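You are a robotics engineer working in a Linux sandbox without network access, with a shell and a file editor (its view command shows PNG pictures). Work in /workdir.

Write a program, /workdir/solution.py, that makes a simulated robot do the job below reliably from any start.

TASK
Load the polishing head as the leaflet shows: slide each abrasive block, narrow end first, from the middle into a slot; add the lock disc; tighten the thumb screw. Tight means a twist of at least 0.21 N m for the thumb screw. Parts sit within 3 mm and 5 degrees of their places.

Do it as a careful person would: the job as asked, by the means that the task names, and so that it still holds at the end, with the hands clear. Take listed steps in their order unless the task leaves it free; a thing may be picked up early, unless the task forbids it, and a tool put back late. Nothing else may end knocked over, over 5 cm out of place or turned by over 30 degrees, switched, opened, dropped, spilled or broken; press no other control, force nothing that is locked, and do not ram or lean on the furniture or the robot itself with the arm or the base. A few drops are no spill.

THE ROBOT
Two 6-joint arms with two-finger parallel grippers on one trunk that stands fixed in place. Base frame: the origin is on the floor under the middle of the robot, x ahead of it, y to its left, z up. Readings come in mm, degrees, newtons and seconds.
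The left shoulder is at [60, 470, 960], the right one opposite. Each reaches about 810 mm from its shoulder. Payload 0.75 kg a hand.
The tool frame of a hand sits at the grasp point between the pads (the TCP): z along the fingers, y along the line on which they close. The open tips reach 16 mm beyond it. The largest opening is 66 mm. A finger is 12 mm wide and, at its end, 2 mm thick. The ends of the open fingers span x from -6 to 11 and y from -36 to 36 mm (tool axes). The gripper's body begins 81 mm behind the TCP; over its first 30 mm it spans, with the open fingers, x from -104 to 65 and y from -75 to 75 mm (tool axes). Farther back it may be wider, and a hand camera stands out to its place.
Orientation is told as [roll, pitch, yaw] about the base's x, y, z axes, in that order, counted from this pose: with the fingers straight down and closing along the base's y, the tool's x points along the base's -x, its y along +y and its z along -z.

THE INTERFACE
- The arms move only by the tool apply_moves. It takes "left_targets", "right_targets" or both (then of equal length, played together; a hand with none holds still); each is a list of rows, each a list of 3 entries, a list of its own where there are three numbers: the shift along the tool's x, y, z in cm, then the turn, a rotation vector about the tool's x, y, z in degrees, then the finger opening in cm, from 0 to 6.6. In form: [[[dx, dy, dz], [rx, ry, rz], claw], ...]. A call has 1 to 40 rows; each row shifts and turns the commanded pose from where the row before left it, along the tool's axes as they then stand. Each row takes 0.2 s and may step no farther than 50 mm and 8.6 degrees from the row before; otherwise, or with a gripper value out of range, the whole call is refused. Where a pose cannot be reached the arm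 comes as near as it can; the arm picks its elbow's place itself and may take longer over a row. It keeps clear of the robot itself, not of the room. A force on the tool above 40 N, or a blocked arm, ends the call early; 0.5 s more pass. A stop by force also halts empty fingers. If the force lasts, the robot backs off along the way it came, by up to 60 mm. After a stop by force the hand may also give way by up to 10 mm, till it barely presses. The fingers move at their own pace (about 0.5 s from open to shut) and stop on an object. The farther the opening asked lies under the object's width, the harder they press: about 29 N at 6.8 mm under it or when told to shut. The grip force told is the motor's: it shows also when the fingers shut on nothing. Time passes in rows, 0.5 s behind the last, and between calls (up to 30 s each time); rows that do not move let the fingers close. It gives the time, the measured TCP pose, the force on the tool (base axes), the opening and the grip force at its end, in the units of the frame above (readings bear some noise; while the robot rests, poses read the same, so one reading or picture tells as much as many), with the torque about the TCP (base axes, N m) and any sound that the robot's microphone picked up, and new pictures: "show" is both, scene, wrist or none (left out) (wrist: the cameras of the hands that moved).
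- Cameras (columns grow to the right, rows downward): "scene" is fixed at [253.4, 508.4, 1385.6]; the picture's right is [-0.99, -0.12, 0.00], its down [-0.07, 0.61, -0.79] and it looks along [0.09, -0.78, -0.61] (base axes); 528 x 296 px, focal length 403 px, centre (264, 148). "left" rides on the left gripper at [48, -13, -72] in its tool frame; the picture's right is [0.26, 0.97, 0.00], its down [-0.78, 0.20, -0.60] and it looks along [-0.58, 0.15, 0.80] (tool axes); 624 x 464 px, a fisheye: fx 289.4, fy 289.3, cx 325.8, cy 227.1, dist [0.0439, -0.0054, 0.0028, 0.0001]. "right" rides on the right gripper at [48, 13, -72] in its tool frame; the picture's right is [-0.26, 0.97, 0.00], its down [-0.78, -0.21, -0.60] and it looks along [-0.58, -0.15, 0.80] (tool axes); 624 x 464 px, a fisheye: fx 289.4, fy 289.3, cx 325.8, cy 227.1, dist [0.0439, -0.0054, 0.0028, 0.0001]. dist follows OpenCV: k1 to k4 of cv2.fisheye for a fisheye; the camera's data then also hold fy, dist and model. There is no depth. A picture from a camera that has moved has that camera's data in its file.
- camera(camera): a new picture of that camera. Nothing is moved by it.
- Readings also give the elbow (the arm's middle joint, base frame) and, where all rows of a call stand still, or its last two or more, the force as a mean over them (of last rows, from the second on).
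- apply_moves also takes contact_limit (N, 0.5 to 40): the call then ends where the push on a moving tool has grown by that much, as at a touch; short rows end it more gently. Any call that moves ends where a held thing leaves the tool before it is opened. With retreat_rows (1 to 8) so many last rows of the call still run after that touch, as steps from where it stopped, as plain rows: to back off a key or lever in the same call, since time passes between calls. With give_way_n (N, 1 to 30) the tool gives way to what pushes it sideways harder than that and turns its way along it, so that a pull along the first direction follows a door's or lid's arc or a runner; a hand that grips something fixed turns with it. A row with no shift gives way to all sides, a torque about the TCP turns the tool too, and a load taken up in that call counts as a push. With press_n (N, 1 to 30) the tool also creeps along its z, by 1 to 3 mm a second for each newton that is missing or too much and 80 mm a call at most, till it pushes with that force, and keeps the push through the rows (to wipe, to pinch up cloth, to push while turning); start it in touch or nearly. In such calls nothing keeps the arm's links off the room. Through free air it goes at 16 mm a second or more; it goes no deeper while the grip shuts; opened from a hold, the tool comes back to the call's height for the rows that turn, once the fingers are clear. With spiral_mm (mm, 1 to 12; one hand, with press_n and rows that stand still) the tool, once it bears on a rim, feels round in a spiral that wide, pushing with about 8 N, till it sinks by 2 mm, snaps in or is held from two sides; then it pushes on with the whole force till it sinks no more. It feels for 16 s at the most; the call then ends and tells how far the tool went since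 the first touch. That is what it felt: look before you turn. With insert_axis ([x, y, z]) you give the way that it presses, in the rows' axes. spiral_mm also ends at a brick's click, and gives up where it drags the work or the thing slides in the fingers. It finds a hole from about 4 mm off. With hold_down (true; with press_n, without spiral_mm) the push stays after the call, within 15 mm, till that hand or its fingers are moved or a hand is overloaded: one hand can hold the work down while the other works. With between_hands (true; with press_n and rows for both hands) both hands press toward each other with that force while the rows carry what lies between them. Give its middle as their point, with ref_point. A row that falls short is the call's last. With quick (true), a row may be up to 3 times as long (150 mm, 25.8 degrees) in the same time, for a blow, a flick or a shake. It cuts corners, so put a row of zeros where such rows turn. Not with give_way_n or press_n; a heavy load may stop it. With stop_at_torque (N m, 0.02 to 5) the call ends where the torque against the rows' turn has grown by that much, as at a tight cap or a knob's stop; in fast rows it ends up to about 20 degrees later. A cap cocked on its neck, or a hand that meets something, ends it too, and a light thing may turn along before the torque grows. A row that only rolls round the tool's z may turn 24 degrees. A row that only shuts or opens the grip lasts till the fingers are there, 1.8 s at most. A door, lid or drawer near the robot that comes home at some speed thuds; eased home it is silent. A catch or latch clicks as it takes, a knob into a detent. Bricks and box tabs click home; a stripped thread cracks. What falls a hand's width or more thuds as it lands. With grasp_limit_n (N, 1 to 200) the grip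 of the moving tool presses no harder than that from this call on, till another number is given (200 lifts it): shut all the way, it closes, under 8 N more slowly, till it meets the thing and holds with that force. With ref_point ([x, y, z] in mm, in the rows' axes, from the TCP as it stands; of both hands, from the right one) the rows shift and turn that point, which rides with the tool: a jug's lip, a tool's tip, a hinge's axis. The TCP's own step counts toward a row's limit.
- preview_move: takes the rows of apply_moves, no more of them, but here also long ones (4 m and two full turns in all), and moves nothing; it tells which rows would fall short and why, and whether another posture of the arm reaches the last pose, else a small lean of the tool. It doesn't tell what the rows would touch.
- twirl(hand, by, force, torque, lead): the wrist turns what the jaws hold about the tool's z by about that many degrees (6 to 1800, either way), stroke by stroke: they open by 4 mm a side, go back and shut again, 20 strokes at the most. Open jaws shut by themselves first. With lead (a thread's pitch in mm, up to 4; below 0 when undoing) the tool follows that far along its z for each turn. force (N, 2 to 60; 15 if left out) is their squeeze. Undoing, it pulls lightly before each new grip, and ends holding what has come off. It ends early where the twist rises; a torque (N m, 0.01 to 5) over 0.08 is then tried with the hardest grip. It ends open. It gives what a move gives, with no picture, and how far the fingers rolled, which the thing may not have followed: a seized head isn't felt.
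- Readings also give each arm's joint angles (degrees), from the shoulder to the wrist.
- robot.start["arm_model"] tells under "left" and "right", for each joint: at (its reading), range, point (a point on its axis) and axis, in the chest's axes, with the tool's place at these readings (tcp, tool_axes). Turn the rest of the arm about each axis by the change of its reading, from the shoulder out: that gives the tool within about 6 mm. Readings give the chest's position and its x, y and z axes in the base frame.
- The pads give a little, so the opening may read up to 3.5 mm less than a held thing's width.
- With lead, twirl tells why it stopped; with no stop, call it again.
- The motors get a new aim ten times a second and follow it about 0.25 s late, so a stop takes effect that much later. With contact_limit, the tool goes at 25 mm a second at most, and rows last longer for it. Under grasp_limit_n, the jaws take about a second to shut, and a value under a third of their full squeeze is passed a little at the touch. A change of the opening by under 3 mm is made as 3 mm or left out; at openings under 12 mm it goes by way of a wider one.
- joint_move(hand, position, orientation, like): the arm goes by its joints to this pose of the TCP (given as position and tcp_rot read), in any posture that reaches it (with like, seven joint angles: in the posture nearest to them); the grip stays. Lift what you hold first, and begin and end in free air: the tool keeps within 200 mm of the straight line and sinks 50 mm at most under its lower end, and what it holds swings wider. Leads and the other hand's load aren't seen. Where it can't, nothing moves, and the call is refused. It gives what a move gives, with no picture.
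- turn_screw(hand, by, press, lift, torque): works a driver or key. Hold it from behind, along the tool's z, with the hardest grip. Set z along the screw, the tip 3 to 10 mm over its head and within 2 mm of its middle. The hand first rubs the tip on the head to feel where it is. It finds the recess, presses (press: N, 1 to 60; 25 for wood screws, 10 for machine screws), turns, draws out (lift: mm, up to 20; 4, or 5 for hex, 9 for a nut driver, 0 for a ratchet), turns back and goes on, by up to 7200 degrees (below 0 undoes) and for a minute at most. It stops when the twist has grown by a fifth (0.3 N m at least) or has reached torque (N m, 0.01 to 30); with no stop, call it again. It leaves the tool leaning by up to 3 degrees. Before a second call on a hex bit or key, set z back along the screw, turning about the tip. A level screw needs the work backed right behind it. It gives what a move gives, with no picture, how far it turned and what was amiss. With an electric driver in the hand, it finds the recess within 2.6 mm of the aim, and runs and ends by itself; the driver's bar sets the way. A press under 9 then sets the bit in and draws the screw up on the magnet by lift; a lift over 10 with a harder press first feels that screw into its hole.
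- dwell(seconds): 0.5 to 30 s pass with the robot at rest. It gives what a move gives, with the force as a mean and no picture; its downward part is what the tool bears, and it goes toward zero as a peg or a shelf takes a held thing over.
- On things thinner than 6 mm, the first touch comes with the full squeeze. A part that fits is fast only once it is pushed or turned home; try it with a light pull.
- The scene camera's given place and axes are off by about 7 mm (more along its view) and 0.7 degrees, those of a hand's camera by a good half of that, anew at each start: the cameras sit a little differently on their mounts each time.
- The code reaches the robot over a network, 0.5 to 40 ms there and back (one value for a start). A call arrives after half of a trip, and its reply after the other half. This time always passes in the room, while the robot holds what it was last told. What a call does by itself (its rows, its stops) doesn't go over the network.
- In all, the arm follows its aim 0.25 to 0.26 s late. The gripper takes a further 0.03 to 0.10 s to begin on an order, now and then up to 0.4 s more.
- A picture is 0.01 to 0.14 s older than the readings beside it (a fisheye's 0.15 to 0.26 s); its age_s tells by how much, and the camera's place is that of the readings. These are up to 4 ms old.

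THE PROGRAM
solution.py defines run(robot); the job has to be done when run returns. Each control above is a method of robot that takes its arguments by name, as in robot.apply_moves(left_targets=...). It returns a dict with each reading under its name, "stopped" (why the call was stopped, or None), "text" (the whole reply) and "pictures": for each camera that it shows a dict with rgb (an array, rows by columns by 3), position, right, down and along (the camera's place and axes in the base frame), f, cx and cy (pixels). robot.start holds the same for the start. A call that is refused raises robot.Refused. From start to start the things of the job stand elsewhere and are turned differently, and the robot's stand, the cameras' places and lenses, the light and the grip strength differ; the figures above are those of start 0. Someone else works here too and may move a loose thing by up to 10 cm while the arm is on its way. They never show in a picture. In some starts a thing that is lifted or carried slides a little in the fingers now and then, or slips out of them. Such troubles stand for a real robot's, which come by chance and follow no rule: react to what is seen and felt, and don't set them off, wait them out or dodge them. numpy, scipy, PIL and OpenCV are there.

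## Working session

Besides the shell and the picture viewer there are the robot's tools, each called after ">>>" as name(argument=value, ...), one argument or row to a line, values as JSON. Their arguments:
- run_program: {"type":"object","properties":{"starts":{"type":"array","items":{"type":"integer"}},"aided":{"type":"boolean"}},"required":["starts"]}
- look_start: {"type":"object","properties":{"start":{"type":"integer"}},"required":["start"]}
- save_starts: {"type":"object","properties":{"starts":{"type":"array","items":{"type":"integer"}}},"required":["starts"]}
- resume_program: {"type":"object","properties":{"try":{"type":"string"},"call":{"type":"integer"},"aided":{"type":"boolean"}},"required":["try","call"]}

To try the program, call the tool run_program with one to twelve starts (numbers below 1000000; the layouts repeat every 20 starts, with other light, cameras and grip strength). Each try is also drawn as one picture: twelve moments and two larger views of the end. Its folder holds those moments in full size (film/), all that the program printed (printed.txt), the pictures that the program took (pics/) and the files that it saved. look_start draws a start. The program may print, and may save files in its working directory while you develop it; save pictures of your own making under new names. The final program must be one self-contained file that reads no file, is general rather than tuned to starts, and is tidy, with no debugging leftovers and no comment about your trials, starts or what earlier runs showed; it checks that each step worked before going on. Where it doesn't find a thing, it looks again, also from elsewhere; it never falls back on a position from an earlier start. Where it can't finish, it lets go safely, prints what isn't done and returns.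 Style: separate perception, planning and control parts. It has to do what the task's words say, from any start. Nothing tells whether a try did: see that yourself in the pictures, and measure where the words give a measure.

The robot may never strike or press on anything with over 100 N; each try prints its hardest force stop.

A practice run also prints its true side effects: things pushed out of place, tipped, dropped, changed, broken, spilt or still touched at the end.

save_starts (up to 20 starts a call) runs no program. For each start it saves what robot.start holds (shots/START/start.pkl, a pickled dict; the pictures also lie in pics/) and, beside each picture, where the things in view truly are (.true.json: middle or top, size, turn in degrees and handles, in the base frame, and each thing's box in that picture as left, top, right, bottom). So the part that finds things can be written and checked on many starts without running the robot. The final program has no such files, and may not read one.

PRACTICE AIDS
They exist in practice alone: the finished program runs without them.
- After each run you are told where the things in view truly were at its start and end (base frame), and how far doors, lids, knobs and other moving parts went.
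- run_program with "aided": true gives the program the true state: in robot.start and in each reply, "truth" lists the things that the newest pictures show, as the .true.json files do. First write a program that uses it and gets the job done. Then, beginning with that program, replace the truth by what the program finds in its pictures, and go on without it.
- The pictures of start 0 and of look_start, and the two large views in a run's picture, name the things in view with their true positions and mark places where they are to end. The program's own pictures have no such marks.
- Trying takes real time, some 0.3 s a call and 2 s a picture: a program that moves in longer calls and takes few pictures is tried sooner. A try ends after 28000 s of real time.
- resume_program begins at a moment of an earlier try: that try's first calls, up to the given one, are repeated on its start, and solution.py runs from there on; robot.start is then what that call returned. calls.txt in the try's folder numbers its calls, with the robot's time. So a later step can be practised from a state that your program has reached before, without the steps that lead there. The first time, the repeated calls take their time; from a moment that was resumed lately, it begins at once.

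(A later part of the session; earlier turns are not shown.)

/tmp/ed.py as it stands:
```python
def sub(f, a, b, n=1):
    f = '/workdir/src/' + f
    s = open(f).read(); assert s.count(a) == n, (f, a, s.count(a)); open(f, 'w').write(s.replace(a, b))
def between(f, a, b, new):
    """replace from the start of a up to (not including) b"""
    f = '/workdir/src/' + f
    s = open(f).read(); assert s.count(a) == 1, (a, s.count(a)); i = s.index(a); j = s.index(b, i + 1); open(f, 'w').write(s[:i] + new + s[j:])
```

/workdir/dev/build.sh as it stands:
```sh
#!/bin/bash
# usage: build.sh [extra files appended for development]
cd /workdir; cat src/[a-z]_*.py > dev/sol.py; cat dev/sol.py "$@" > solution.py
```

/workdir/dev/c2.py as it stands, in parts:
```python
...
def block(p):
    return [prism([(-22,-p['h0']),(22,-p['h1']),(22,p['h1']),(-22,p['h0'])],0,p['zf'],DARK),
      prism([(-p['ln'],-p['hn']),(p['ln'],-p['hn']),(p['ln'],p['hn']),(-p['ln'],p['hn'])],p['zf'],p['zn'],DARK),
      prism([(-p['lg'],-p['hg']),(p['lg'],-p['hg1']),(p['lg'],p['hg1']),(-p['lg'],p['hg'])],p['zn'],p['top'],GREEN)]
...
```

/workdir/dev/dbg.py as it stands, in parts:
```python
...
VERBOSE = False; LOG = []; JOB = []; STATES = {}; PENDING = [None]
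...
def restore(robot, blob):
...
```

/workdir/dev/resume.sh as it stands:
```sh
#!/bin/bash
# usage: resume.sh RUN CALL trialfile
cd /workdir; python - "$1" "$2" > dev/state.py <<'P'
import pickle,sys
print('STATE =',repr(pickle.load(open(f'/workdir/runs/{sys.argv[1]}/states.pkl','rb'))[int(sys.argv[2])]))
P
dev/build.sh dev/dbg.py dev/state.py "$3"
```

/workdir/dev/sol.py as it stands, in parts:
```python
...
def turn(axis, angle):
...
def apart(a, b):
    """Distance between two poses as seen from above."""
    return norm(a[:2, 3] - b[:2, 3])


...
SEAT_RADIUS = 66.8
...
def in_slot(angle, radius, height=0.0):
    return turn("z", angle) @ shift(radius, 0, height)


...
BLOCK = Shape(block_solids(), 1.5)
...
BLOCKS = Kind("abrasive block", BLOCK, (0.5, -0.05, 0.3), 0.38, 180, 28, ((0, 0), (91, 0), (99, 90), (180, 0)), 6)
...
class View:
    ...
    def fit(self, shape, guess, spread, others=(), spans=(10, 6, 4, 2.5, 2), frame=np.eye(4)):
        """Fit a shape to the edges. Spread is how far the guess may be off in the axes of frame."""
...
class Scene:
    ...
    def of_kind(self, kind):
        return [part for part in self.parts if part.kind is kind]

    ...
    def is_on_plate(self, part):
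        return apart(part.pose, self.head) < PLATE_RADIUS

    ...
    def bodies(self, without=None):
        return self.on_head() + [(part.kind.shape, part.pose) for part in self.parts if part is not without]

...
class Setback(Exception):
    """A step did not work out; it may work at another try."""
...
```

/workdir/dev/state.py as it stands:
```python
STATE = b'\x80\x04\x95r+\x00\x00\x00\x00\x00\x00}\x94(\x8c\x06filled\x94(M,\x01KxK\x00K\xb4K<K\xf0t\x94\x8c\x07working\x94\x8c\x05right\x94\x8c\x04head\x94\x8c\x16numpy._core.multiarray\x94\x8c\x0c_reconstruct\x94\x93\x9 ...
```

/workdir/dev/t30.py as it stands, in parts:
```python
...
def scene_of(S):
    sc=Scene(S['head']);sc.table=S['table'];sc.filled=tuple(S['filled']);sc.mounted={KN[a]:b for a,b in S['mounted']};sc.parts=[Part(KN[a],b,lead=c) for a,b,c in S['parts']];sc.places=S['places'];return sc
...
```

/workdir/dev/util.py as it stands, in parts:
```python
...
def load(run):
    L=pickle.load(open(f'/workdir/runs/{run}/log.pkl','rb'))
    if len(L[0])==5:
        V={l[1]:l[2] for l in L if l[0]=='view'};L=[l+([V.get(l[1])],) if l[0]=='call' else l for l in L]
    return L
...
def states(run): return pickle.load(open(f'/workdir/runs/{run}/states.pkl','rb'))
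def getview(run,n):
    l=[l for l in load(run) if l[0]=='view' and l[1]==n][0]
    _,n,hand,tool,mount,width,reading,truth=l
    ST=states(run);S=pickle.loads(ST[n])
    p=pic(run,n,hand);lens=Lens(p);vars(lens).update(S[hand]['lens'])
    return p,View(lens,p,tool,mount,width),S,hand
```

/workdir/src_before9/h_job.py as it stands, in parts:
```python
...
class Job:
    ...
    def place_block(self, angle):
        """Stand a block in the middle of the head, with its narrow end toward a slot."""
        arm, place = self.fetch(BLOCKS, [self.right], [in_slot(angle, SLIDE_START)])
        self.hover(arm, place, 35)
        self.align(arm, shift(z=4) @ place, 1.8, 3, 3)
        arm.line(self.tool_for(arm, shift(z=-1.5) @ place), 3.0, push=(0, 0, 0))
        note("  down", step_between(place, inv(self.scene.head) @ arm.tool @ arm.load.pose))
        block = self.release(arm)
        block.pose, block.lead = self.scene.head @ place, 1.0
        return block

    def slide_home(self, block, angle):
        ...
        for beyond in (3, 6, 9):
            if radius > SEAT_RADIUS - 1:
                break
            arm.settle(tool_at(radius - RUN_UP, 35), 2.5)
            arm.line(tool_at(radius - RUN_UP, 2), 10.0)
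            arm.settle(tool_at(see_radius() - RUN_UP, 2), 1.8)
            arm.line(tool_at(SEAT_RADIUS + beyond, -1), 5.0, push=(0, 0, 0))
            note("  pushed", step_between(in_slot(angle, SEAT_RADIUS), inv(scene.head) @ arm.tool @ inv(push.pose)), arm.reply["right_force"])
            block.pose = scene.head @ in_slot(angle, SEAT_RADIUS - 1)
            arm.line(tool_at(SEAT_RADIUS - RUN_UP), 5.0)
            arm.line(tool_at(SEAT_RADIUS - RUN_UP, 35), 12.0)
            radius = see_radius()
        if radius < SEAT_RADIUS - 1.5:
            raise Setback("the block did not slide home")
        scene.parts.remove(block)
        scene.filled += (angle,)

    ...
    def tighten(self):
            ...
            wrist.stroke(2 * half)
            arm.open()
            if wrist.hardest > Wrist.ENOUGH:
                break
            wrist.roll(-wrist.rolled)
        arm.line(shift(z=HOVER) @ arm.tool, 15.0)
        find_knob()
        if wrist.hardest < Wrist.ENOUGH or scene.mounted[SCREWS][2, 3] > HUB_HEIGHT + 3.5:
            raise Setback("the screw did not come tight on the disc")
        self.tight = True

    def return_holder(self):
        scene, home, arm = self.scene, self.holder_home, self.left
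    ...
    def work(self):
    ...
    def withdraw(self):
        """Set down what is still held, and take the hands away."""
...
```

```bash
cd /workdir/dev; export OMP_NUM_THREADS=1; sed -n 20,60p util.py; cat > t53.py <<'E'
from t30 import *
import glob,os
res=[]
for d in sorted(glob.glob('../runs/%s_start*'%sys.argv[1])):
    run=os.path.basename(d);ST=states(run);L=load(run)
    ns=[l[1] for l in L if l[0]=='check' and l[2]=='locate' and l[3]=='abrasive block']
    row=[]
    for n in ns:
        p,v,S,hand=getview(run,n);S=pickle.loads(ST[n]);sc=scene_of(S)
        bl=[b for b in sc.of_kind(BLOCKS) if sc.is_on_plate(b)]
        if not bl: continue
        b=bl[0]
        if apart(b.pose,sc.head)>40: continue
        f=[v.fit(BLOCK,b.pose@turn('z',y),(8,8,1.5,.4,.4,15),sc.bodies(b),(8,6,4,3,2)).score for y in (0,180)]
        row.append(f[0]-f[1])
    print(run,np.array(row));res+=row
print(np.percentile(res,[0,1,5,25,50]))
E
python t53.py 047
```

```text
    d=dict(f=289.4,fy=289.3,cx=325.8,cy=227.1,dist=[0.0439,-0.0054,0.0028,0.0001]);d['rgb']=np.array(Image.open(f).convert('RGB'));return d
def overlay(rgb,view,bodies,scale=2,others=(),gamma=.7):
    im=cv2.resize((255*(rgb/255.)**gamma).astype('uint8'),None,fx=scale,fy=scale,interpolation=cv2.INTER_CUBIC)
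    for k,(shape,pose) in enumerate(bodies):
        i,_=view.outline(shape,pose,list(others)+[b for j,b in enumerate(bodies) if j!=k])
        for u in view.project(carry(pose,shape.points[i])): cv2.circle(im,tuple(np.round((u+.5)*scale*16-8).astype(int)),12,(255,0,0),-1,cv2.LINE_AA,4)
    return im
def crop(im,view,p,half,scale=2):
    u=(view.project(np.array(p,float))*scale).astype(int).clip(0,[int(624*scale),int(464*scale)])+half
    return np.pad(im,((half,half),(half,half),(0,0)))[u[1]-half:u[1]+half,u[0]-half:u[0]+half][::-1,::-1]
def save(ims,cols,f='/workdir/pics/m.png'):
    ims=list(ims)
    while len(ims)%cols: ims.append(0*ims[0])
    Image.fromarray(np.vstack([np.hstack(ims[i:i+cols]) for i in range(0,len(ims),cols)])).save(f)
def states(run): return pickle.load(open(f'/workdir/runs/{run}/states.pkl','rb'))
def getview(run,n):
    l=[l for l in load(run) if l[0]=='view' and l[1]==n][0]
    _,n,hand,tool,mount,width,reading,truth=l
    ST=states(run);S=pickle.loads(ST[n])
    p=pic(run,n,hand);lens=Lens(p);vars(lens).update(S[hand]['lens'])
    return p,View(lens,p,tool,mount,width),S,hand
047_start150 [0.16 0.09 0.2  0.16 0.09 0.18 0.05 0.2  0.02 0.13 0.09 0.08 0.1 ]
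047_start41 [0.09 0.07 0.05 0.08 0.14 0.19 0.08 0.05 0.13 0.14 0.13 0.1 ]
047_start42 [0.16 0.11 0.2  0.13 0.17 0.14 0.1  0.03 0.15 0.14 0.14 0.18]
047_start43 [0.17 0.12 0.16 0.07 0.12 0.08 0.13 0.09 0.21 0.12 0.18 0.07]
047_start44 [0.1  0.16 0.05 0.09 0.17 0.11 0.05 0.11 0.07 0.17 0.07 0.04]
047_start46 [0.15 0.11 0.14 0.1  0.15 0.14 0.02 0.11 0.18 0.14 0.15 0.17]
047_start48 [0.11 0.17 0.11 0.04 0.07 0.13 0.09 0.07 0.13 0.11 0.06 0.14]
047_start51 [0.15 0.11 0.11 0.1  0.1  0.14 0.05 0.14 0.14 0.12 0.09 0.08]
047_start52 [0.08 0.16 0.09 0.16 0.14 0.16 0.1  0.12 0.14 0.19 0.1  0.12]
047_start55 [0.17 0.13 0.08 0.08 0.07 0.2  0.13 0.14 0.08 0.12 0.18 0.06]
047_start56 [0.12 0.13 0.09 0.12 0.08 0.15 0.13 0.03 0.15 0.19 0.14 0.06]
047_start57 [0.13 0.12 0.13 0.07 0.12 0.05 0.05 0.05 0.13 0.14 0.08 0.14]
[0.02 0.02 0.05 0.08 0.12]
```

```bash
cd /tmp; cat > e2.py <<'E'
from ed import *
sub('h_job.py','''        block.pose, block.lead = self.scene.head @ place, 1.0
''','''        block.pose = self.scene.head @ place
''')
sub('h_job.py','''            block.pose = scene.head @ in_slot(angle, SEAT_RADIUS - 1)
''','''            block.pose, block.lead = scene.head @ in_slot(angle, SEAT_RADIUS - 1), 1.0
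''')
sub('h_job.py','''            raise Setback("the screw did not come tight on the disc")
        self.tight = True
''','''            raise Setback("the screw did not come tight on the disc")
        print(f"The thumb screw is tight at {wrist.hardest:.2f} N m")
        self.tight = True
''')
E
python e2.py; cd /workdir; cat > dev/tr_flip.py <<'E'
def trial(robot):
    global VERBOSE
    job = restore(robot, STATE); VERBOSE = True
    take = job.take; done = []
    def bad(plan):
        r = take(plan)
        if r and plan.spot is None and not done:
            done.append(1); ld = plan.arm.load
            ld.pose = ld.pose @ turn('z', 180); ld.part.lead = 0.05
        return r
    job.take = bad
    goal = len(job.scene.filled) + 1
    steps = job.open_steps
    job.open_steps = lambda: steps() if len(job.scene.filled) < goal else []
    job.work(); job.withdraw()
E
cd dev; python notes.py 047_start43 60 175 | grep "take\|push " | cut -c1-160
```

```text
62 take right abrasive block [ 490.74 -366.55  718.13] -20 lead 0.57 spin 0 lean 0 False
89   push 1.487789210800359 [11.95  0.   14.73 -2.36 -2.36 89.98]
100 take right abrasive block [ 336.62 -115.39  716.97] -85 lead 0.13 spin 180 lean 8 False
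121   push 1.1518340526493003 [ 11.95   0.    14.73   2.36  -2.36 -89.98]
133 take right abrasive block [279.39 -69.33 718.01] -96 lead 0.07 spin 180 lean 8 False
153   push 1.6144074402011754 [11.95  0.   14.73 -2.36 -2.36 89.98]
164 take right abrasive block [ 339.62 -228.67  717.64] -175 lead 0.15 spin 0 lean 0 False
```

```bash
cd /workdir; dev/resume.sh 047_start43 133 dev/tr_flip.py
```

```text
(no output)
```

>>> resume_program(
  try="047_start43",
  call=133,
)

```text
start 43: the program ran to its end; ended at 449 s after 65 calls; force stops 0; side effects: none; picture: runs/050_start43/film.png
truly, at the start (base frame, mm): abrasive block middle [299.0, 6.0, 740.0], turned -107.0 degrees; abrasive block middle [277.0, -69.0, 740.0], turned -96.0 degrees; abrasive block middle [333.0, -115.0, 740.0], turned -85.0 degrees; abrasive block middle [336.0, -228.0, 740.0], turned -175.0 degrees; abrasive block middle [387.0, -359.0, 740.0], turned -19.0 degrees; abrasive block middle [488.0, -365.0, 740.0], turned -21.0 degrees; lock disc middle [413.0, -40.0, 729.0], turned -88.0 degrees; thumb screw middle [388.0, 85.0, 744.0], turned -68.0 degrees; screw holder middle [388.0, 85.0, 734.0], turned -65.0 degrees; polishing head middle [475.0, -210.0, 746.0], turned -90.0 degrees; leaflet middle [700.0, -249.0, 853.0], turned -92.0 degrees; laid stone strip middle [553.0, 2.0, 728.0], turned 44.0 degrees; laid stone strip middle [555.0, 107.0, 728.0], turned 44.0 degrees; laid stone strip middle [566.0, 54.0, 728.0], turned -46.0 degrees; laid stone strip middle [577.0, 1.0, 728.0], turned 44.0 degrees
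truly, at the end (base frame, mm): abrasive block middle [299.0, 6.0, 740.0], turned -107.0 degrees; abrasive block middle [418.0, -176.0, 784.0], turned 150.0 degrees; abrasive block middle [532.0, -244.0, 784.0], turned -30.0 degrees; abrasive block middle [336.0, -228.0, 740.0], turned -175.0 degrees; abrasive block middle [476.0, -277.0, 784.0], turned -90.0 degrees; abrasive block middle [476.0, -144.0, 784.0], turned 90.0 degrees; lock disc middle [413.0, -40.0, 729.0], turned -88.0 degrees; thumb screw middle [388.0, 85.0, 744.0], turned -68.0 degrees; polishing head middle [475.0, -210.0, 746.0], turned -90.0 degrees; laid stone strip middle [571.0, 264.0, 728.0], turned -46.0 degrees
0 take right abrasive block [279.39 -69.33 718.01] -96 lead 0.07 spin 180 lean 8 False
6   seen True [0.41 0.02 0.59 0.46 0.03 0.59] 0.1
8   seen True [ 0.4  -0.35  0.66 -0.16  0.13 -0.19] 0.18
10   shut 21.0 [ 0.72 -0.49 -0.27 -0.1  -0.2  -0.21]
14   held [-0.01 -0.04 -0.12  0.06 -0.04  0.4 ] 0.56 145 21.0
14   above [ 1.58 -0.53 35.46 -0.34  0.34  0.28]
16   held [-0.04  0.08  0.11 -0.02  0.07 -0.09] 0.51 149 21.0
16   aligned [-0.01  0.89 -1.15  0.03  0.04 -0.11]
17   down [-1.28 -1.32  0.28 -0.16  0.13 -0.08]
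20   push 1.8745346244439385 [11.95  0.   14.73 -2.36 -2.36 89.98]
26   block [-48.54  -0.86   0.21   0.61  -0.27 179.66]
26 !! the block does not stand in line with its slot
Setback: the block does not stand in line with its slot
30 take right abrasive block [ 462.27 -201.02  762.38] -30 lead 0.28 spin 0 lean 16 False
35   seen True [-0.15 -0.36 -0.21 -0.02  0.16 -0.11] 0.45
37   seen True [-0.19 -0.03  0.22  0.17  0.18 -0.02] 0.55
39   shut 21.0 [ 0.12  0.5  -0.41  0.12 -0.19  0.33]
44   held [-0.03  0.08  0.61  0.18 -0.36 -0.06] 0.8 120 21.0
44   above [ 1.13  0.93 34.75 -0.04 -0.39 -0.21]
46   held [-0.03  0.   -0.08  0.04  0.08 -0.13] 0.65 133 21.0
46   aligned [-0.3   0.45  0.4  -0.35 -0.38 -0.26]
47   down [ 0.21 -0.32  0.14  0.04  0.01  0.14]
50   push 1.7568470199797614 [ 11.95   0.    14.73   2.36  -2.36 -89.98]
55   block [-47.56   0.31  -0.57   0.19   0.43  -0.4 ]
57   block [-47.62   0.25  -0.49   0.13   0.5   -0.41]
58   pushed [ 0.12 -0.18 -0.36 -0.36  0.18 -0.46] [10.1, 5.2, -4.6]
61   block [ 0.   -0.35 -0.5  -0.   -0.07 -0.1 ]
calls 65 robot time 448.9 cpu 10
```

```bash
cd /workdir; dev/build.sh dev/dbg.py
```

```text
(no output)
```

>>> run_program(
  starts=[58,59,60,61,62,63,64,66,77,85,94,170],
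)

```text
start 58: the program ran to its end; ended at 1120 s after 530 calls; force stops 0; side effects: none; picture: runs/051_start58/film.png
truly, at the start (base frame, mm): abrasive block middle [362.0, 114.0, 740.0], turned -54.0 degrees; abrasive block middle [379.0, -20.0, 740.0], turned -142.0 degrees; abrasive block middle [357.0, -98.0, 740.0], turned -88.0 degrees; abrasive block middle [359.0, -187.0, 740.0], turned -58.0 degrees; abrasive block middle [338.0, -327.0, 740.0], turned -111.0 degrees; abrasive block middle [427.0, -327.0, 740.0], turned 25.0 degrees; lock disc middle [478.0, 4.0, 729.0], turned -81.0 degrees; thumb screw middle [479.0, 115.0, 744.0], turned -85.0 degrees; polishing head middle [525.0, -160.0, 746.0], turned -90.0 degrees; screw holder middle [479.0, 115.0, 734.0], turned -82.0 degrees
truly, at the end (base frame, mm): abrasive block middle [467.0, -193.0, 784.0], turned -150.0 degrees; abrasive block middle [468.0, -126.0, 784.0], turned 150.0 degrees; abrasive block middle [525.0, -94.0, 784.0], turned 90.0 degrees; abrasive block middle [583.0, -193.0, 784.0], turned -30.0 degrees; abrasive block middle [525.0, -226.0, 784.0], turned -90.0 degrees; abrasive block middle [582.0, -126.0, 784.0], turned 30.0 degrees; lock disc middle [525.0, -160.0, 773.0], turned 133.0 degrees; thumb screw middle [525.0, -160.0, 779.0], turned -77.0 degrees; broken stone strip middle [583.0, 429.0, 724.0], turned -28.0 degrees; polishing head middle [525.0, -160.0, 746.0], turned -90.0 degrees
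The thumb screw is tight at 0.38 N m
calls 530 robot time 1119.5 cpu 70

start 59: the program ran to its end; ended at 1127 s after 519 calls; force stops 0; side effects: none; picture: runs/051_start59/film.png
truly, at the start (base frame, mm): abrasive block middle [362.0, 127.0, 740.0], turned -77.0 degrees; abrasive block middle [347.0, -49.0, 740.0], turned 43.0 degrees; abrasive block middle [337.0, -161.0, 740.0], turned -56.0 degrees; abrasive block middle [320.0, -260.0, 740.0], turned -81.0 degrees; abrasive block middle [379.0, -330.0, 740.0], turned -62.0 degrees; abrasive block middle [588.0, -309.0, 740.0], turned 97.0 degrees; lock disc middle [458.0, 0.0, 729.0], turned -90.0 degrees; thumb screw middle [450.0, 112.0, 744.0], turned -79.0 degrees; polishing head middle [525.0, -160.0, 746.0], turned -90.0 degrees; screw holder middle [450.0, 112.0, 734.0], turned -76.0 degrees
truly, at the end (base frame, mm): abrasive block middle [468.0, -194.0, 784.0], turned -150.0 degrees; abrasive block middle [583.0, -127.0, 784.0], turned 30.0 degrees; abrasive block middle [525.0, -94.0, 784.0], turned 90.0 degrees; abrasive block middle [468.0, -126.0, 784.0], turned 150.0 degrees; abrasive block middle [526.0, -226.0, 784.0], turned -90.0 degrees; abrasive block middle [583.0, -193.0, 784.0], turned -30.0 degrees; lock disc middle [525.0, -160.0, 773.0], turned -60.0 degrees; thumb screw middle [525.0, -160.0, 779.0], turned -167.0 degrees; polishing head middle [525.0, -160.0, 746.0], turned -90.0 degrees
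  #129 STOP stopped in row 8 (right hand): the held thing left the tool; the commanded pose is now the measured one
129 !! the right arm was stopped: stopped in row 8 (right hand): the held thing left the tool; the commanded pose is now the measured one
Setback: the right arm was stopped: stopped in row 8 (right hand): the held thing left the tool; the commanded pose is now the measured one
  #182 STOP stopped in row 7 (right hand): the held thing left the tool; the commanded pose is now the measured one
182 !! the right arm was stopped: stopped in row 7 (right hand): the held thing left the tool; the commanded pose is now the measured one
Setback: the right arm was stopped: stopped in row 7 (right hand): the held thing left the tool; the commanded pose is now the measured one
  #328 STOP stopped in row 8 (right hand): the held thing left the tool; the commanded pose is now the measured one
328 !! the right arm was stopped: stopped in row 8 (right hand): the held thing left the tool; the commanded pose is now the measured one
Setback: the right arm was stopped: stopped in row 8 (right hand): the held thing left the tool; the commanded pose is now the measured one
The thumb screw is tight at 0.38 N m
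calls 519 robot time 1126.9 cpu 80

start 60: the program ran to its end; ended at 898 s after 419 calls; force stops 0; side effects: none; picture: runs/051_start60/film.png
truly, at the start (base frame, mm): abrasive block middle [316.0, 36.0, 740.0], turned -73.0 degrees; abrasive block middle [306.0, -84.0, 740.0], turned -110.0 degrees; abrasive block middle [272.0, -147.0, 740.0], turned 5.0 degrees; abrasive block middle [290.0, -214.0, 740.0], turned 103.0 degrees; abrasive block middle [329.0, -339.0, 740.0], turned 56.0 degrees; abrasive block middle [434.0, -370.0, 740.0], turned 149.0 degrees; lock disc middle [408.0, -50.0, 729.0], turned -90.0 degrees; thumb screw middle [447.0, 43.0, 744.0], turned -117.0 degrees; polishing head middle [475.0, -210.0, 746.0], turned -90.0 degrees; screw holder middle [447.0, 43.0, 734.0], turned -114.0 degrees; laid stone strip middle [553.0, 2.0, 728.0], turned 44.0 degrees; laid stone strip middle [566.0, 54.0, 728.0], turned -46.0 degrees; laid stone strip middle [555.0, 107.0, 728.0], turned 44.0 degrees; laid stone strip middle [577.0, 1.0, 728.0], turned 44.0 degrees; leaflet middle [759.0, -249.0, 853.0], turned -90.0 degrees; laid stone strip middle [590.0, 53.0, 728.0], turned -46.0 degrees
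truly, at the end (base frame, mm): abrasive block middle [418.0, -244.0, 784.0], turned -150.0 degrees; abrasive block middle [417.0, -177.0, 784.0], turned 150.0 degrees; abrasive block middle [475.0, -144.0, 784.0], turned 90.0 degrees; abrasive block middle [533.0, -243.0, 784.0], turned -30.0 degrees; abrasive block middle [533.0, -177.0, 784.0], turned 30.0 degrees; abrasive block middle [475.0, -277.0, 784.0], turned -90.0 degrees; lock disc middle [475.0, -210.0, 773.0], turned 0.0 degrees; thumb screw middle [475.0, -210.0, 779.0], turned 151.0 degrees; polishing head middle [475.0, -210.0, 746.0], turned -90.0 degrees
The thumb screw is tight at 0.53 N m
calls 419 robot time 898.2 cpu 51

start 61: the program ran to its end; ended at 1131 s after 529 calls; force stops 0; side effects: none; picture: runs/051_start61/film.png
truly, at the start (base frame, mm): abrasive block middle [358.0, 179.0, 740.0], turned -112.0 degrees; abrasive block middle [301.0, 83.0, 740.0], turned -121.0 degrees; abrasive block middle [326.0, -39.0, 740.0], turned -73.0 degrees; abrasive block middle [301.0, -160.0, 740.0], turned -123.0 degrees; abrasive block middle [307.0, -277.0, 740.0], turned 84.0 degrees; abrasive block middle [416.0, -275.0, 740.0], turned -18.0 degrees; lock disc middle [412.0, 59.0, 729.0], turned -84.0 degrees; thumb screw middle [446.0, 161.0, 744.0], turned -116.0 degrees; polishing head middle [475.0, -110.0, 746.0], turned -90.0 degrees; screw holder middle [446.0, 161.0, 734.0], turned -113.0 degrees; laid stone strip middle [553.0, 102.0, 728.0], turned 44.0 degrees; laid stone strip middle [566.0, 154.0, 728.0], turned -46.0 degrees; laid stone strip middle [577.0, 101.0, 728.0], turned 44.0 degrees; laid stone strip middle [555.0, 207.0, 728.0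], turned 44.0 degrees; leaflet middle [759.0, -145.0, 853.0], turned -90.0 degrees; laid stone strip middle [590.0, 153.0, 728.0], turned -46.0 degrees
truly, at the end (base frame, mm): abrasive block middle [417.0, -143.0, 784.0], turned -150.0 degrees; abrasive block middle [533.0, -77.0, 784.0], turned 30.0 degrees; abrasive block middle [476.0, -44.0, 784.0], turned 90.0 degrees; abrasive block middle [533.0, -143.0, 784.0], turned -30.0 degrees; abrasive block middle [418.0, -76.0, 784.0], turned 150.0 degrees; abrasive block middle [475.0, -177.0, 784.0], turned -90.0 degrees; lock disc middle [474.0, -110.0, 773.0], turned -134.0 degrees; thumb screw middle [475.0, -110.0, 779.0], turned -149.0 degrees; broken stone strip middle [533.0, 478.0, 724.0], turned -28.0 degrees; laid stone strip middle [571.0, 364.0, 728.0], turned -46.0 degrees; laid stone strip middle [558.0, 312.0, 728.0], turned 44.0 degrees; laid stone strip middle [595.0, 364.0, 728.0], turned -46.0 degrees; polishing head middle [475.0, -110.0, 746.0], turned -90.0 degrees; laid stone strip middle [581.0, 312.0, 728.0], turned 44.0 degrees; screw holder middle [445.0, 160.0, 734.0], turned -112.0 degrees
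The thumb screw is tight at 0.38 N m
calls 529 robot time 1131.5 cpu 75

start 62: the program ran to its end; ended at 1081 s after 521 calls; force stops 0; side effects: none; picture: runs/051_start62/film.png
truly, at the start (base frame, mm): abrasive block middle [362.0, 127.0, 740.0], turned -89.0 degrees; abrasive block middle [361.0, 49.0, 740.0], turned -108.0 degrees; abrasive block middle [369.0, -110.0, 740.0], turned -97.0 degrees; abrasive block middle [377.0, -226.0, 740.0], turned -9.0 degrees; abrasive block middle [329.0, -292.0, 740.0], turned -74.0 degrees; abrasive block middle [488.0, -338.0, 740.0], turned -143.0 degrees; lock disc middle [455.0, 5.0, 729.0], turned -92.0 degrees; thumb screw middle [448.0, 103.0, 744.0], turned -90.0 degrees; screw holder middle [448.0, 103.0, 734.0], turned -87.0 degrees; polishing head middle [525.0, -160.0, 746.0], turned -90.0 degrees; laid stone strip middle [603.0, 52.0, 728.0], turned 44.0 degrees; laid stone strip middle [616.0, 104.0, 728.0], turned -46.0 degrees; laid stone strip middle [627.0, 51.0, 728.0], turned 44.0 degrees; laid stone strip middle [605.0, 157.0, 728.0], turned 44.0 degrees; laid stone strip middle [640.0, 103.0, 728.0], turned -46.0 degrees; laid stone strip middle [651.0, 51.0, 728.0], turned 44.0 degrees
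truly, at the end (base frame, mm): abrasive block middle [468.0, -193.0, 784.0], turned -150.0 degrees; abrasive block middle [582.0, -126.0, 784.0], turned 30.0 degrees; abrasive block middle [526.0, -94.0, 784.0], turned 90.0 degrees; abrasive block middle [583.0, -193.0, 784.0], turned -30.0 degrees; abrasive block middle [525.0, -226.0, 784.0], turned -89.0 degrees; abrasive block middle [468.0, -127.0, 784.0], turned 150.0 degrees; lock disc middle [525.0, -160.0, 773.0], turned 174.0 degrees; thumb screw middle [525.0, -160.0, 779.0], turned -109.0 degrees; broken stone strip middle [583.0, 428.0, 724.0], turned -28.0 degrees; polishing head middle [525.0, -160.0, 746.0], turned -90.0 degrees
The thumb screw is tight at 0.47 N m
calls 521 robot time 1081.5 cpu 67

start 63: the program ran to its end; ended at 916 s after 432 calls; force stops 0; side effects: none; picture: runs/051_start63/film.png
truly, at the start (base frame, mm): abrasive block middle [299.0, 6.0, 740.0], turned -107.0 degrees; abrasive block middle [277.0, -69.0, 740.0], turned -96.0 degrees; abrasive block middle [333.0, -115.0, 740.0], turned -85.0 degrees; abrasive block middle [336.0, -228.0, 740.0], turned -175.0 degrees; abrasive block middle [387.0, -359.0, 740.0], turned -19.0 degrees; abrasive block middle [488.0, -365.0, 740.0], turned -21.0 degrees; lock disc middle [413.0, -40.0, 729.0], turned -88.0 degrees; thumb screw middle [388.0, 85.0, 744.0], turned -68.0 degrees; screw holder middle [388.0, 85.0, 734.0], turned -65.0 degrees; polishing head middle [475.0, -210.0, 746.0], turned -90.0 degrees; laid stone strip middle [553.0, 2.0, 728.0], turned 44.0 degrees; laid stone strip middle [566.0, 54.0, 728.0], turned -46.0 degrees; laid stone strip middle [555.0, 107.0, 728.0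], turned 44.0 degrees; laid stone strip middle [577.0, 1.0, 728.0], turned 44.0 degrees; laid stone strip middle [579.0, 107.0, 728.0], turned 44.0 degrees; laid stone strip middle [590.0, 54.0, 728.0], turned -46.0 degrees
truly, at the end (base frame, mm): abrasive block middle [418.0, -243.0, 784.0], turned -150.0 degrees; abrasive block middle [532.0, -244.0, 784.0], turned -30.0 degrees; abrasive block middle [418.0, -177.0, 784.0], turned 150.0 degrees; abrasive block middle [533.0, -178.0, 784.0], turned 30.0 degrees; abrasive block middle [475.0, -276.0, 784.0], turned -89.0 degrees; abrasive block middle [476.0, -143.0, 784.0], turned 90.0 degrees; lock disc middle [475.0, -210.0, 773.0], turned 122.0 degrees; thumb screw middle [475.0, -210.0, 779.0], turned 169.0 degrees; polishing head middle [475.0, -210.0, 746.0], turned -90.0 degrees; broken stone strip middle [533.0, 379.0, 724.0], turned -28.0 degrees; laid stone strip middle [571.0, 265.0, 728.0], turned -46.0 degrees
The thumb screw is tight at 0.48 N m
calls 432 robot time 915.8 cpu 51

start 64: the program ran to its end; ended at 1045 s after 489 calls; force stops 0; side effects: none; picture: runs/051_start64/film.png
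truly, at the start (base frame, mm): abrasive block middle [246.0, 141.0, 740.0], turned -67.0 degrees; abrasive block middle [242.0, 66.0, 740.0], turned 47.0 degrees; abrasive block middle [262.0, -98.0, 740.0], turned -96.0 degrees; abrasive block middle [246.0, -190.0, 740.0], turned 14.0 degrees; abrasive block middle [243.0, -272.0, 740.0], turned 138.0 degrees; abrasive block middle [370.0, -299.0, 740.0], turned -17.0 degrees; lock disc middle [358.0, 50.0, 729.0], turned -90.0 degrees; thumb screw middle [345.0, 158.0, 744.0], turned -86.0 degrees; polishing head middle [425.0, -110.0, 746.0], turned -90.0 degrees; screw holder middle [345.0, 158.0, 734.0], turned -83.0 degrees; leaflet middle [681.0, -147.0, 853.0], turned -90.0 degrees; laid stone strip middle [503.0, 102.0, 728.0], turned 44.0 degrees; laid stone strip middle [527.0, 101.0, 728.0], turned 44.0 degrees; laid stone strip middle [516.0, 154.0, 728.0], turned -46.0 degrees; laid stone strip middle [551.0, 101.0, 728.0], turned 44.0 degrees; laid stone strip middle [505.0, 207.0, 728.0], turned 44.0 degrees
truly, at the end (base frame, mm): abrasive block middle [367.0, -143.0, 784.0], turned -150.0 degrees; abrasive block middle [368.0, -76.0, 784.0], turned 150.0 degrees; abrasive block middle [483.0, -143.0, 784.0], turned -30.0 degrees; abrasive block middle [426.0, -43.0, 784.0], turned 90.0 degrees; abrasive block middle [482.0, -76.0, 784.0], turned 30.0 degrees; abrasive block middle [425.0, -176.0, 784.0], turned -90.0 degrees; lock disc middle [425.0, -110.0, 773.0], turned -5.0 degrees; thumb screw middle [425.0, -110.0, 779.0], turned 1.0 degrees; laid stone strip middle [521.0, 364.0, 728.0], turned -46.0 degrees; laid stone strip middle [508.0, 312.0, 728.0], turned 44.0 degrees;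 laid stone strip middle [545.0, 364.0, 728.0], turned -46.0 degrees; laid stone strip middle [531.0, 312.0, 728.0], turned 44.0 degrees; polishing head middle [425.0, -110.0, 746.0], turned -90.0 degrees; laid stone strip middle [568.0, 363.0, 728.0], turned -46.0 degrees; screw holder middle [345.0, 158.0, 734.0], turned -83.0 degrees; laid stone strip middle [555.0, 311.0, 728.0], turned 44.0 degrees
The thumb screw is tight at 0.39 N m
calls 489 robot time 1045.1 cpu 67

start 66: the program ran to its end; ended at 907 s after 434 calls; force stops 0; side effects: none; picture: runs/051_start66/film.png
truly, at the start (base frame, mm): abrasive block middle [255.0, 56.0, 740.0], turned -105.0 degrees; abrasive block middle [236.0, -20.0, 740.0], turned -108.0 degrees; abrasive block middle [274.0, -99.0, 740.0], turned -97.0 degrees; abrasive block middle [259.0, -206.0, 740.0], turned 164.0 degrees; abrasive block middle [268.0, -309.0, 740.0], turned 59.0 degrees; abrasive block middle [426.0, -325.0, 740.0], turned 155.0 degrees; lock disc middle [358.0, 0.0, 729.0], turned -90.0 degrees; thumb screw middle [344.0, 113.0, 744.0], turned -71.0 degrees; polishing head middle [425.0, -160.0, 746.0], turned -90.0 degrees; screw holder middle [344.0, 113.0, 734.0], turned -68.0 degrees; leaflet middle [697.0, -191.0, 853.0], turned -89.0 degrees; laid stone strip middle [503.0, 52.0, 728.0], turned 44.0 degrees; laid stone strip middle [527.0, 51.0, 728.0], turned 44.0 degrees; laid stone strip middle [516.0, 104.0, 728.0], turned -46.0 degrees; laid stone strip middle [505.0, 157.0, 728.0], turned 44.0 degrees; laid stone strip middle [551.0, 51.0, 728.0], turned 44.0 degrees
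truly, at the end (base frame, mm): abrasive block middle [483.0, -127.0, 784.0], turned 30.0 degrees; abrasive block middle [368.0, -194.0, 784.0], turned -150.0 degrees; abrasive block middle [483.0, -193.0, 784.0], turned -30.0 degrees; abrasive block middle [425.0, -93.0, 784.0], turned 90.0 degrees; abrasive block middle [368.0, -126.0, 784.0], turned 150.0 degrees; abrasive block middle [425.0, -226.0, 784.0], turned -90.0 degrees; lock disc middle [426.0, -159.0, 773.0], turned -119.0 degrees; thumb screw middle [425.0, -160.0, 779.0], turned -138.0 degrees; broken stone strip middle [483.0, 429.0, 724.0], turned -28.0 degrees; polishing head middle [425.0, -160.0, 746.0], turned -90.0 degrees; laid stone strip middle [521.0, 315.0, 728.0], turned -46.0 degrees; nail brush middle [595.0, 455.0, 737.0], turned -98.0 degrees; laid stone strip middle [544.0, 314.0, 728.0], turned -46.0 degrees; laid stone strip middle [508.0, 262.0, 728.0], turned 44.0 degrees; laid stone strip middle [531.0, 262.0, 728.0], turned 44.0 degrees; laid stone strip middle [568.0, 314.0, 728.0], turned -46.0 degrees
The thumb screw is tight at 0.44 N m
calls 434 robot time 906.6 cpu 53

start 77: the program ran to its end; ended at 974 s after 476 calls; force stops 0; side effects: none; picture: runs/051_start77/film.png
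truly, at the start (base frame, mm): abrasive block middle [242.0, 129.0, 740.0], turned -71.0 degrees; abrasive block middle [245.0, 61.0, 740.0], turned 9.0 degrees; abrasive block middle [261.0, -34.0, 740.0], turned -60.0 degrees; abrasive block middle [239.0, -142.0, 740.0], turned -61.0 degrees; abrasive block middle [256.0, -221.0, 740.0], turned -38.0 degrees; abrasive block middle [349.0, -249.0, 740.0], turned 6.0 degrees; lock disc middle [358.0, 50.0, 729.0], turned -90.0 degrees; thumb screw middle [338.0, 159.0, 744.0], turned -104.0 degrees; screw holder middle [338.0, 159.0, 734.0], turned -101.0 degrees; polishing head middle [425.0, -110.0, 746.0], turned -90.0 degrees; laid stone strip middle [503.0, 102.0, 728.0], turned 44.0 degrees; laid stone strip middle [516.0, 154.0, 728.0], turned -46.0 degrees; laid stone strip middle [505.0, 207.0, 728.0], turned 44.0 degrees; laid stone strip middle [527.0, 101.0, 728.0], turned 44.0 degrees; laid stone strip middle [540.0, 153.0, 728.0], turned -46.0 degrees; laid stone strip middle [529.0, 206.0, 728.0], turned 44.0 degrees
truly, at the end (base frame, mm): abrasive block middle [368.0, -144.0, 784.0], turned -150.0 degrees; abrasive block middle [368.0, -76.0, 784.0], turned 150.0 degrees; abrasive block middle [483.0, -143.0, 784.0], turned -30.0 degrees; abrasive block middle [482.0, -76.0, 784.0], turned 30.0 degrees; abrasive block middle [424.0, -44.0, 784.0], turned 90.0 degrees; abrasive block middle [425.0, -177.0, 784.0], turned -90.0 degrees; lock disc middle [425.0, -110.0, 773.0], turned 0.0 degrees; thumb screw middle [425.0, -110.0, 779.0], turned -76.0 degrees; laid stone strip middle [521.0, 364.0, 728.0], turned -46.0 degrees; laid stone strip middle [508.0, 312.0, 728.0], turned 44.0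 degrees; laid stone strip middle [545.0, 364.0, 728.0], turned -46.0 degrees; laid stone strip middle [531.0, 312.0, 728.0], turned 44.0 degrees; nail brush middle [595.0, 505.0, 737.0], turned -98.0 degrees; laid stone strip middle [568.0, 363.0, 728.0], turned -46.0 degrees; polishing head middle [425.0, -110.0, 746.0], turned -90.0 degrees; screw holder middle [338.0, 158.0, 734.0], turned -101.0 degrees
The thumb screw is tight at 0.36 N m
calls 476 robot time 974.2 cpu 58

start 85: the program ran to its end; ended at 1271 s after 642 calls; force stops 0; side effects: none; picture: runs/051_start85/film.png
truly, at the start (base frame, mm): abrasive block middle [393.0, 186.0, 740.0], turned -69.0 degrees; abrasive block middle [360.0, 100.0, 740.0], turned 29.0 degrees; abrasive block middle [373.0, -9.0, 740.0], turned 3.0 degrees; abrasive block middle [330.0, -74.0, 740.0], turned -82.0 degrees; abrasive block middle [346.0, -269.0, 740.0], turned 156.0 degrees; abrasive block middle [364.0, -192.0, 740.0], turned -54.0 degrees; lock disc middle [462.0, 55.0, 729.0], turned -83.0 degrees; thumb screw middle [472.0, 181.0, 744.0], turned -78.0 degrees; screw holder middle [472.0, 181.0, 734.0], turned -75.0 degrees; polishing head middle [525.0, -110.0, 746.0], turned -90.0 degrees; laid stone strip middle [603.0, 102.0, 728.0], turned 44.0 degrees; laid stone strip middle [616.0, 154.0, 728.0], turned -46.0 degrees; laid stone strip middle [605.0, 207.0, 728.0], turned 44.0 degrees; laid stone strip middle [627.0, 101.0, 728.0], turned 44.0 degrees; laid stone strip middle [629.0, 206.0, 728.0], turned 44.0 degrees; laid stone strip middle [640.0, 153.0, 728.0], turned -46.0 degrees
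truly, at the end (base frame, mm): abrasive block middle [467.0, -143.0, 784.0], turned -150.0 degrees; abrasive block middle [583.0, -77.0, 784.0], turned 30.0 degrees; abrasive block middle [526.0, -43.0, 784.0], turned 90.0 degrees; abrasive block middle [526.0, -176.0, 784.0], turned -90.0 degrees; abrasive block middle [583.0, -143.0, 784.0], turned -30.0 degrees; abrasive block middle [468.0, -76.0, 784.0], turned 150.0 degrees; lock disc middle [525.0, -110.0, 773.0], turned -108.0 degrees; thumb screw middle [525.0, -110.0, 779.0], turned -164.0 degrees; broken stone strip middle [583.0, 478.0, 724.0], turned -28.0 degrees; screw holder middle [474.0, 179.0, 734.0], turned -75.0 degrees; laid stone strip middle [621.0, 364.0, 728.0], turned -46.0 degrees
The thumb screw is tight at 0.37 N m
calls 642 robot time 1271.1 cpu 73

start 94: the program ran to its end; ended at 1297 s after 604 calls; force stops 0; side effects: none; picture: runs/051_start94/film.png
truly, at the start (base frame, mm): abrasive block middle [361.0, 152.0, 740.0], turned -76.0 degrees; abrasive block middle [351.0, 76.0, 740.0], turned 126.0 degrees; abrasive block middle [354.0, -28.0, 740.0], turned -123.0 degrees; abrasive block middle [384.0, -114.0, 740.0], turned -99.0 degrees; abrasive block middle [346.0, -284.0, 740.0], turned -113.0 degrees; abrasive block middle [460.0, -256.0, 740.0], turned -102.0 degrees; lock disc middle [458.0, 50.0, 729.0], turned -90.0 degrees; thumb screw middle [443.0, 156.0, 744.0], turned -68.0 degrees; polishing head middle [525.0, -110.0, 746.0], turned -90.0 degrees; screw holder middle [443.0, 156.0, 734.0], turned -65.0 degrees; laid stone strip middle [603.0, 102.0, 728.0], turned 44.0 degrees; laid stone strip middle [627.0, 101.0, 728.0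], turned 44.0 degrees; laid stone strip middle [616.0, 154.0, 728.0], turned -46.0 degrees; laid stone strip middle [605.0, 207.0, 728.0], turned 44.0 degrees; laid stone strip middle [640.0, 153.0, 728.0], turned -46.0 degrees; laid stone strip middle [651.0, 101.0, 728.0], turned 44.0 degrees
truly, at the end (base frame, mm): abrasive block middle [468.0, -144.0, 784.0], turned -150.0 degrees; abrasive block middle [582.0, -76.0, 784.0], turned 30.0 degrees; abrasive block middle [526.0, -44.0, 784.0], turned 90.0 degrees; abrasive block middle [583.0, -143.0, 784.0], turned -30.0 degrees; abrasive block middle [525.0, -177.0, 784.0], turned -90.0 degrees; abrasive block middle [468.0, -77.0, 784.0], turned 150.0 degrees; lock disc middle [526.0, -109.0, 773.0], turned -62.0 degrees; thumb screw middle [525.0, -110.0, 779.0], turned -96.0 degrees; polishing head middle [525.0, -110.0, 746.0], turned -90.0 degrees
  #196 STOP stopped in row 9 (right hand): the held thing left the tool; the commanded pose is now the measured one
196 !! the right arm was stopped: stopped in row 9 (right hand): the held thing left the tool; the commanded pose is now the measured one
Setback: the right arm was stopped: stopped in row 9 (right hand): the held thing left the tool; the commanded pose is now the measured one
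  #358 STOP stopped in row 9 (right hand): the held thing left the tool; the commanded pose is now the measured one
358 !! the right arm was stopped: stopped in row 9 (right hand): the held thing left the tool; the commanded pose is now the measured one
Setback: the right arm was stopped: stopped in row 9 (right hand): the held thing left the tool; the commanded pose is now the measured one
The thumb screw is tight at 0.45 N m
calls 604 robot time 1297.0 cpu 87

start 170: the program ran to its end; ended at 1320 s after 657 calls; force stops 0; side effects: none; picture: runs/051_start170/film.png
truly, at the start (base frame, mm): abrasive block middle [438.0, 180.0, 740.0], turned -106.0 degrees; abrasive block middle [405.0, 25.0, 740.0], turned -96.0 degrees; abrasive block middle [389.0, -70.0, 740.0], turned -89.0 degrees; abrasive block middle [422.0, -136.0, 740.0], turned -98.0 degrees; abrasive block middle [509.0, -260.0, 740.0], turned 159.0 degrees; abrasive block middle [647.0, -276.0, 740.0], turned 130.0 degrees; lock disc middle [515.0, 56.0, 729.0], turned -166.0 degrees; thumb screw middle [547.0, 195.0, 744.0], turned -108.0 degrees; polishing head middle [575.0, -110.0, 746.0], turned -90.0 degrees; screw holder middle [547.0, 195.0, 734.0], turned -105.0 degrees
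truly, at the end (base frame, mm): abrasive block middle [633.0, -77.0, 784.0], turned 30.0 degrees; abrasive block middle [632.0, -143.0, 784.0], turned -30.0 degrees; abrasive block middle [576.0, -176.0, 784.0], turned -90.0 degrees; abrasive block middle [576.0, -43.0, 784.0], turned 90.0 degrees; abrasive block middle [518.0, -76.0, 784.0], turned 149.0 degrees; abrasive block middle [517.0, -143.0, 784.0], turned -150.0 degrees; lock disc middle [575.0, -110.0, 773.0], turned -136.0 degrees; thumb screw middle [575.0, -110.0, 779.0], turned -133.0 degrees; broken stone strip middle [633.0, 479.0, 724.0], turned -28.0 degrees
The thumb screw is tight at 0.42 N m
calls 657 robot time 1320.3 cpu 75
```

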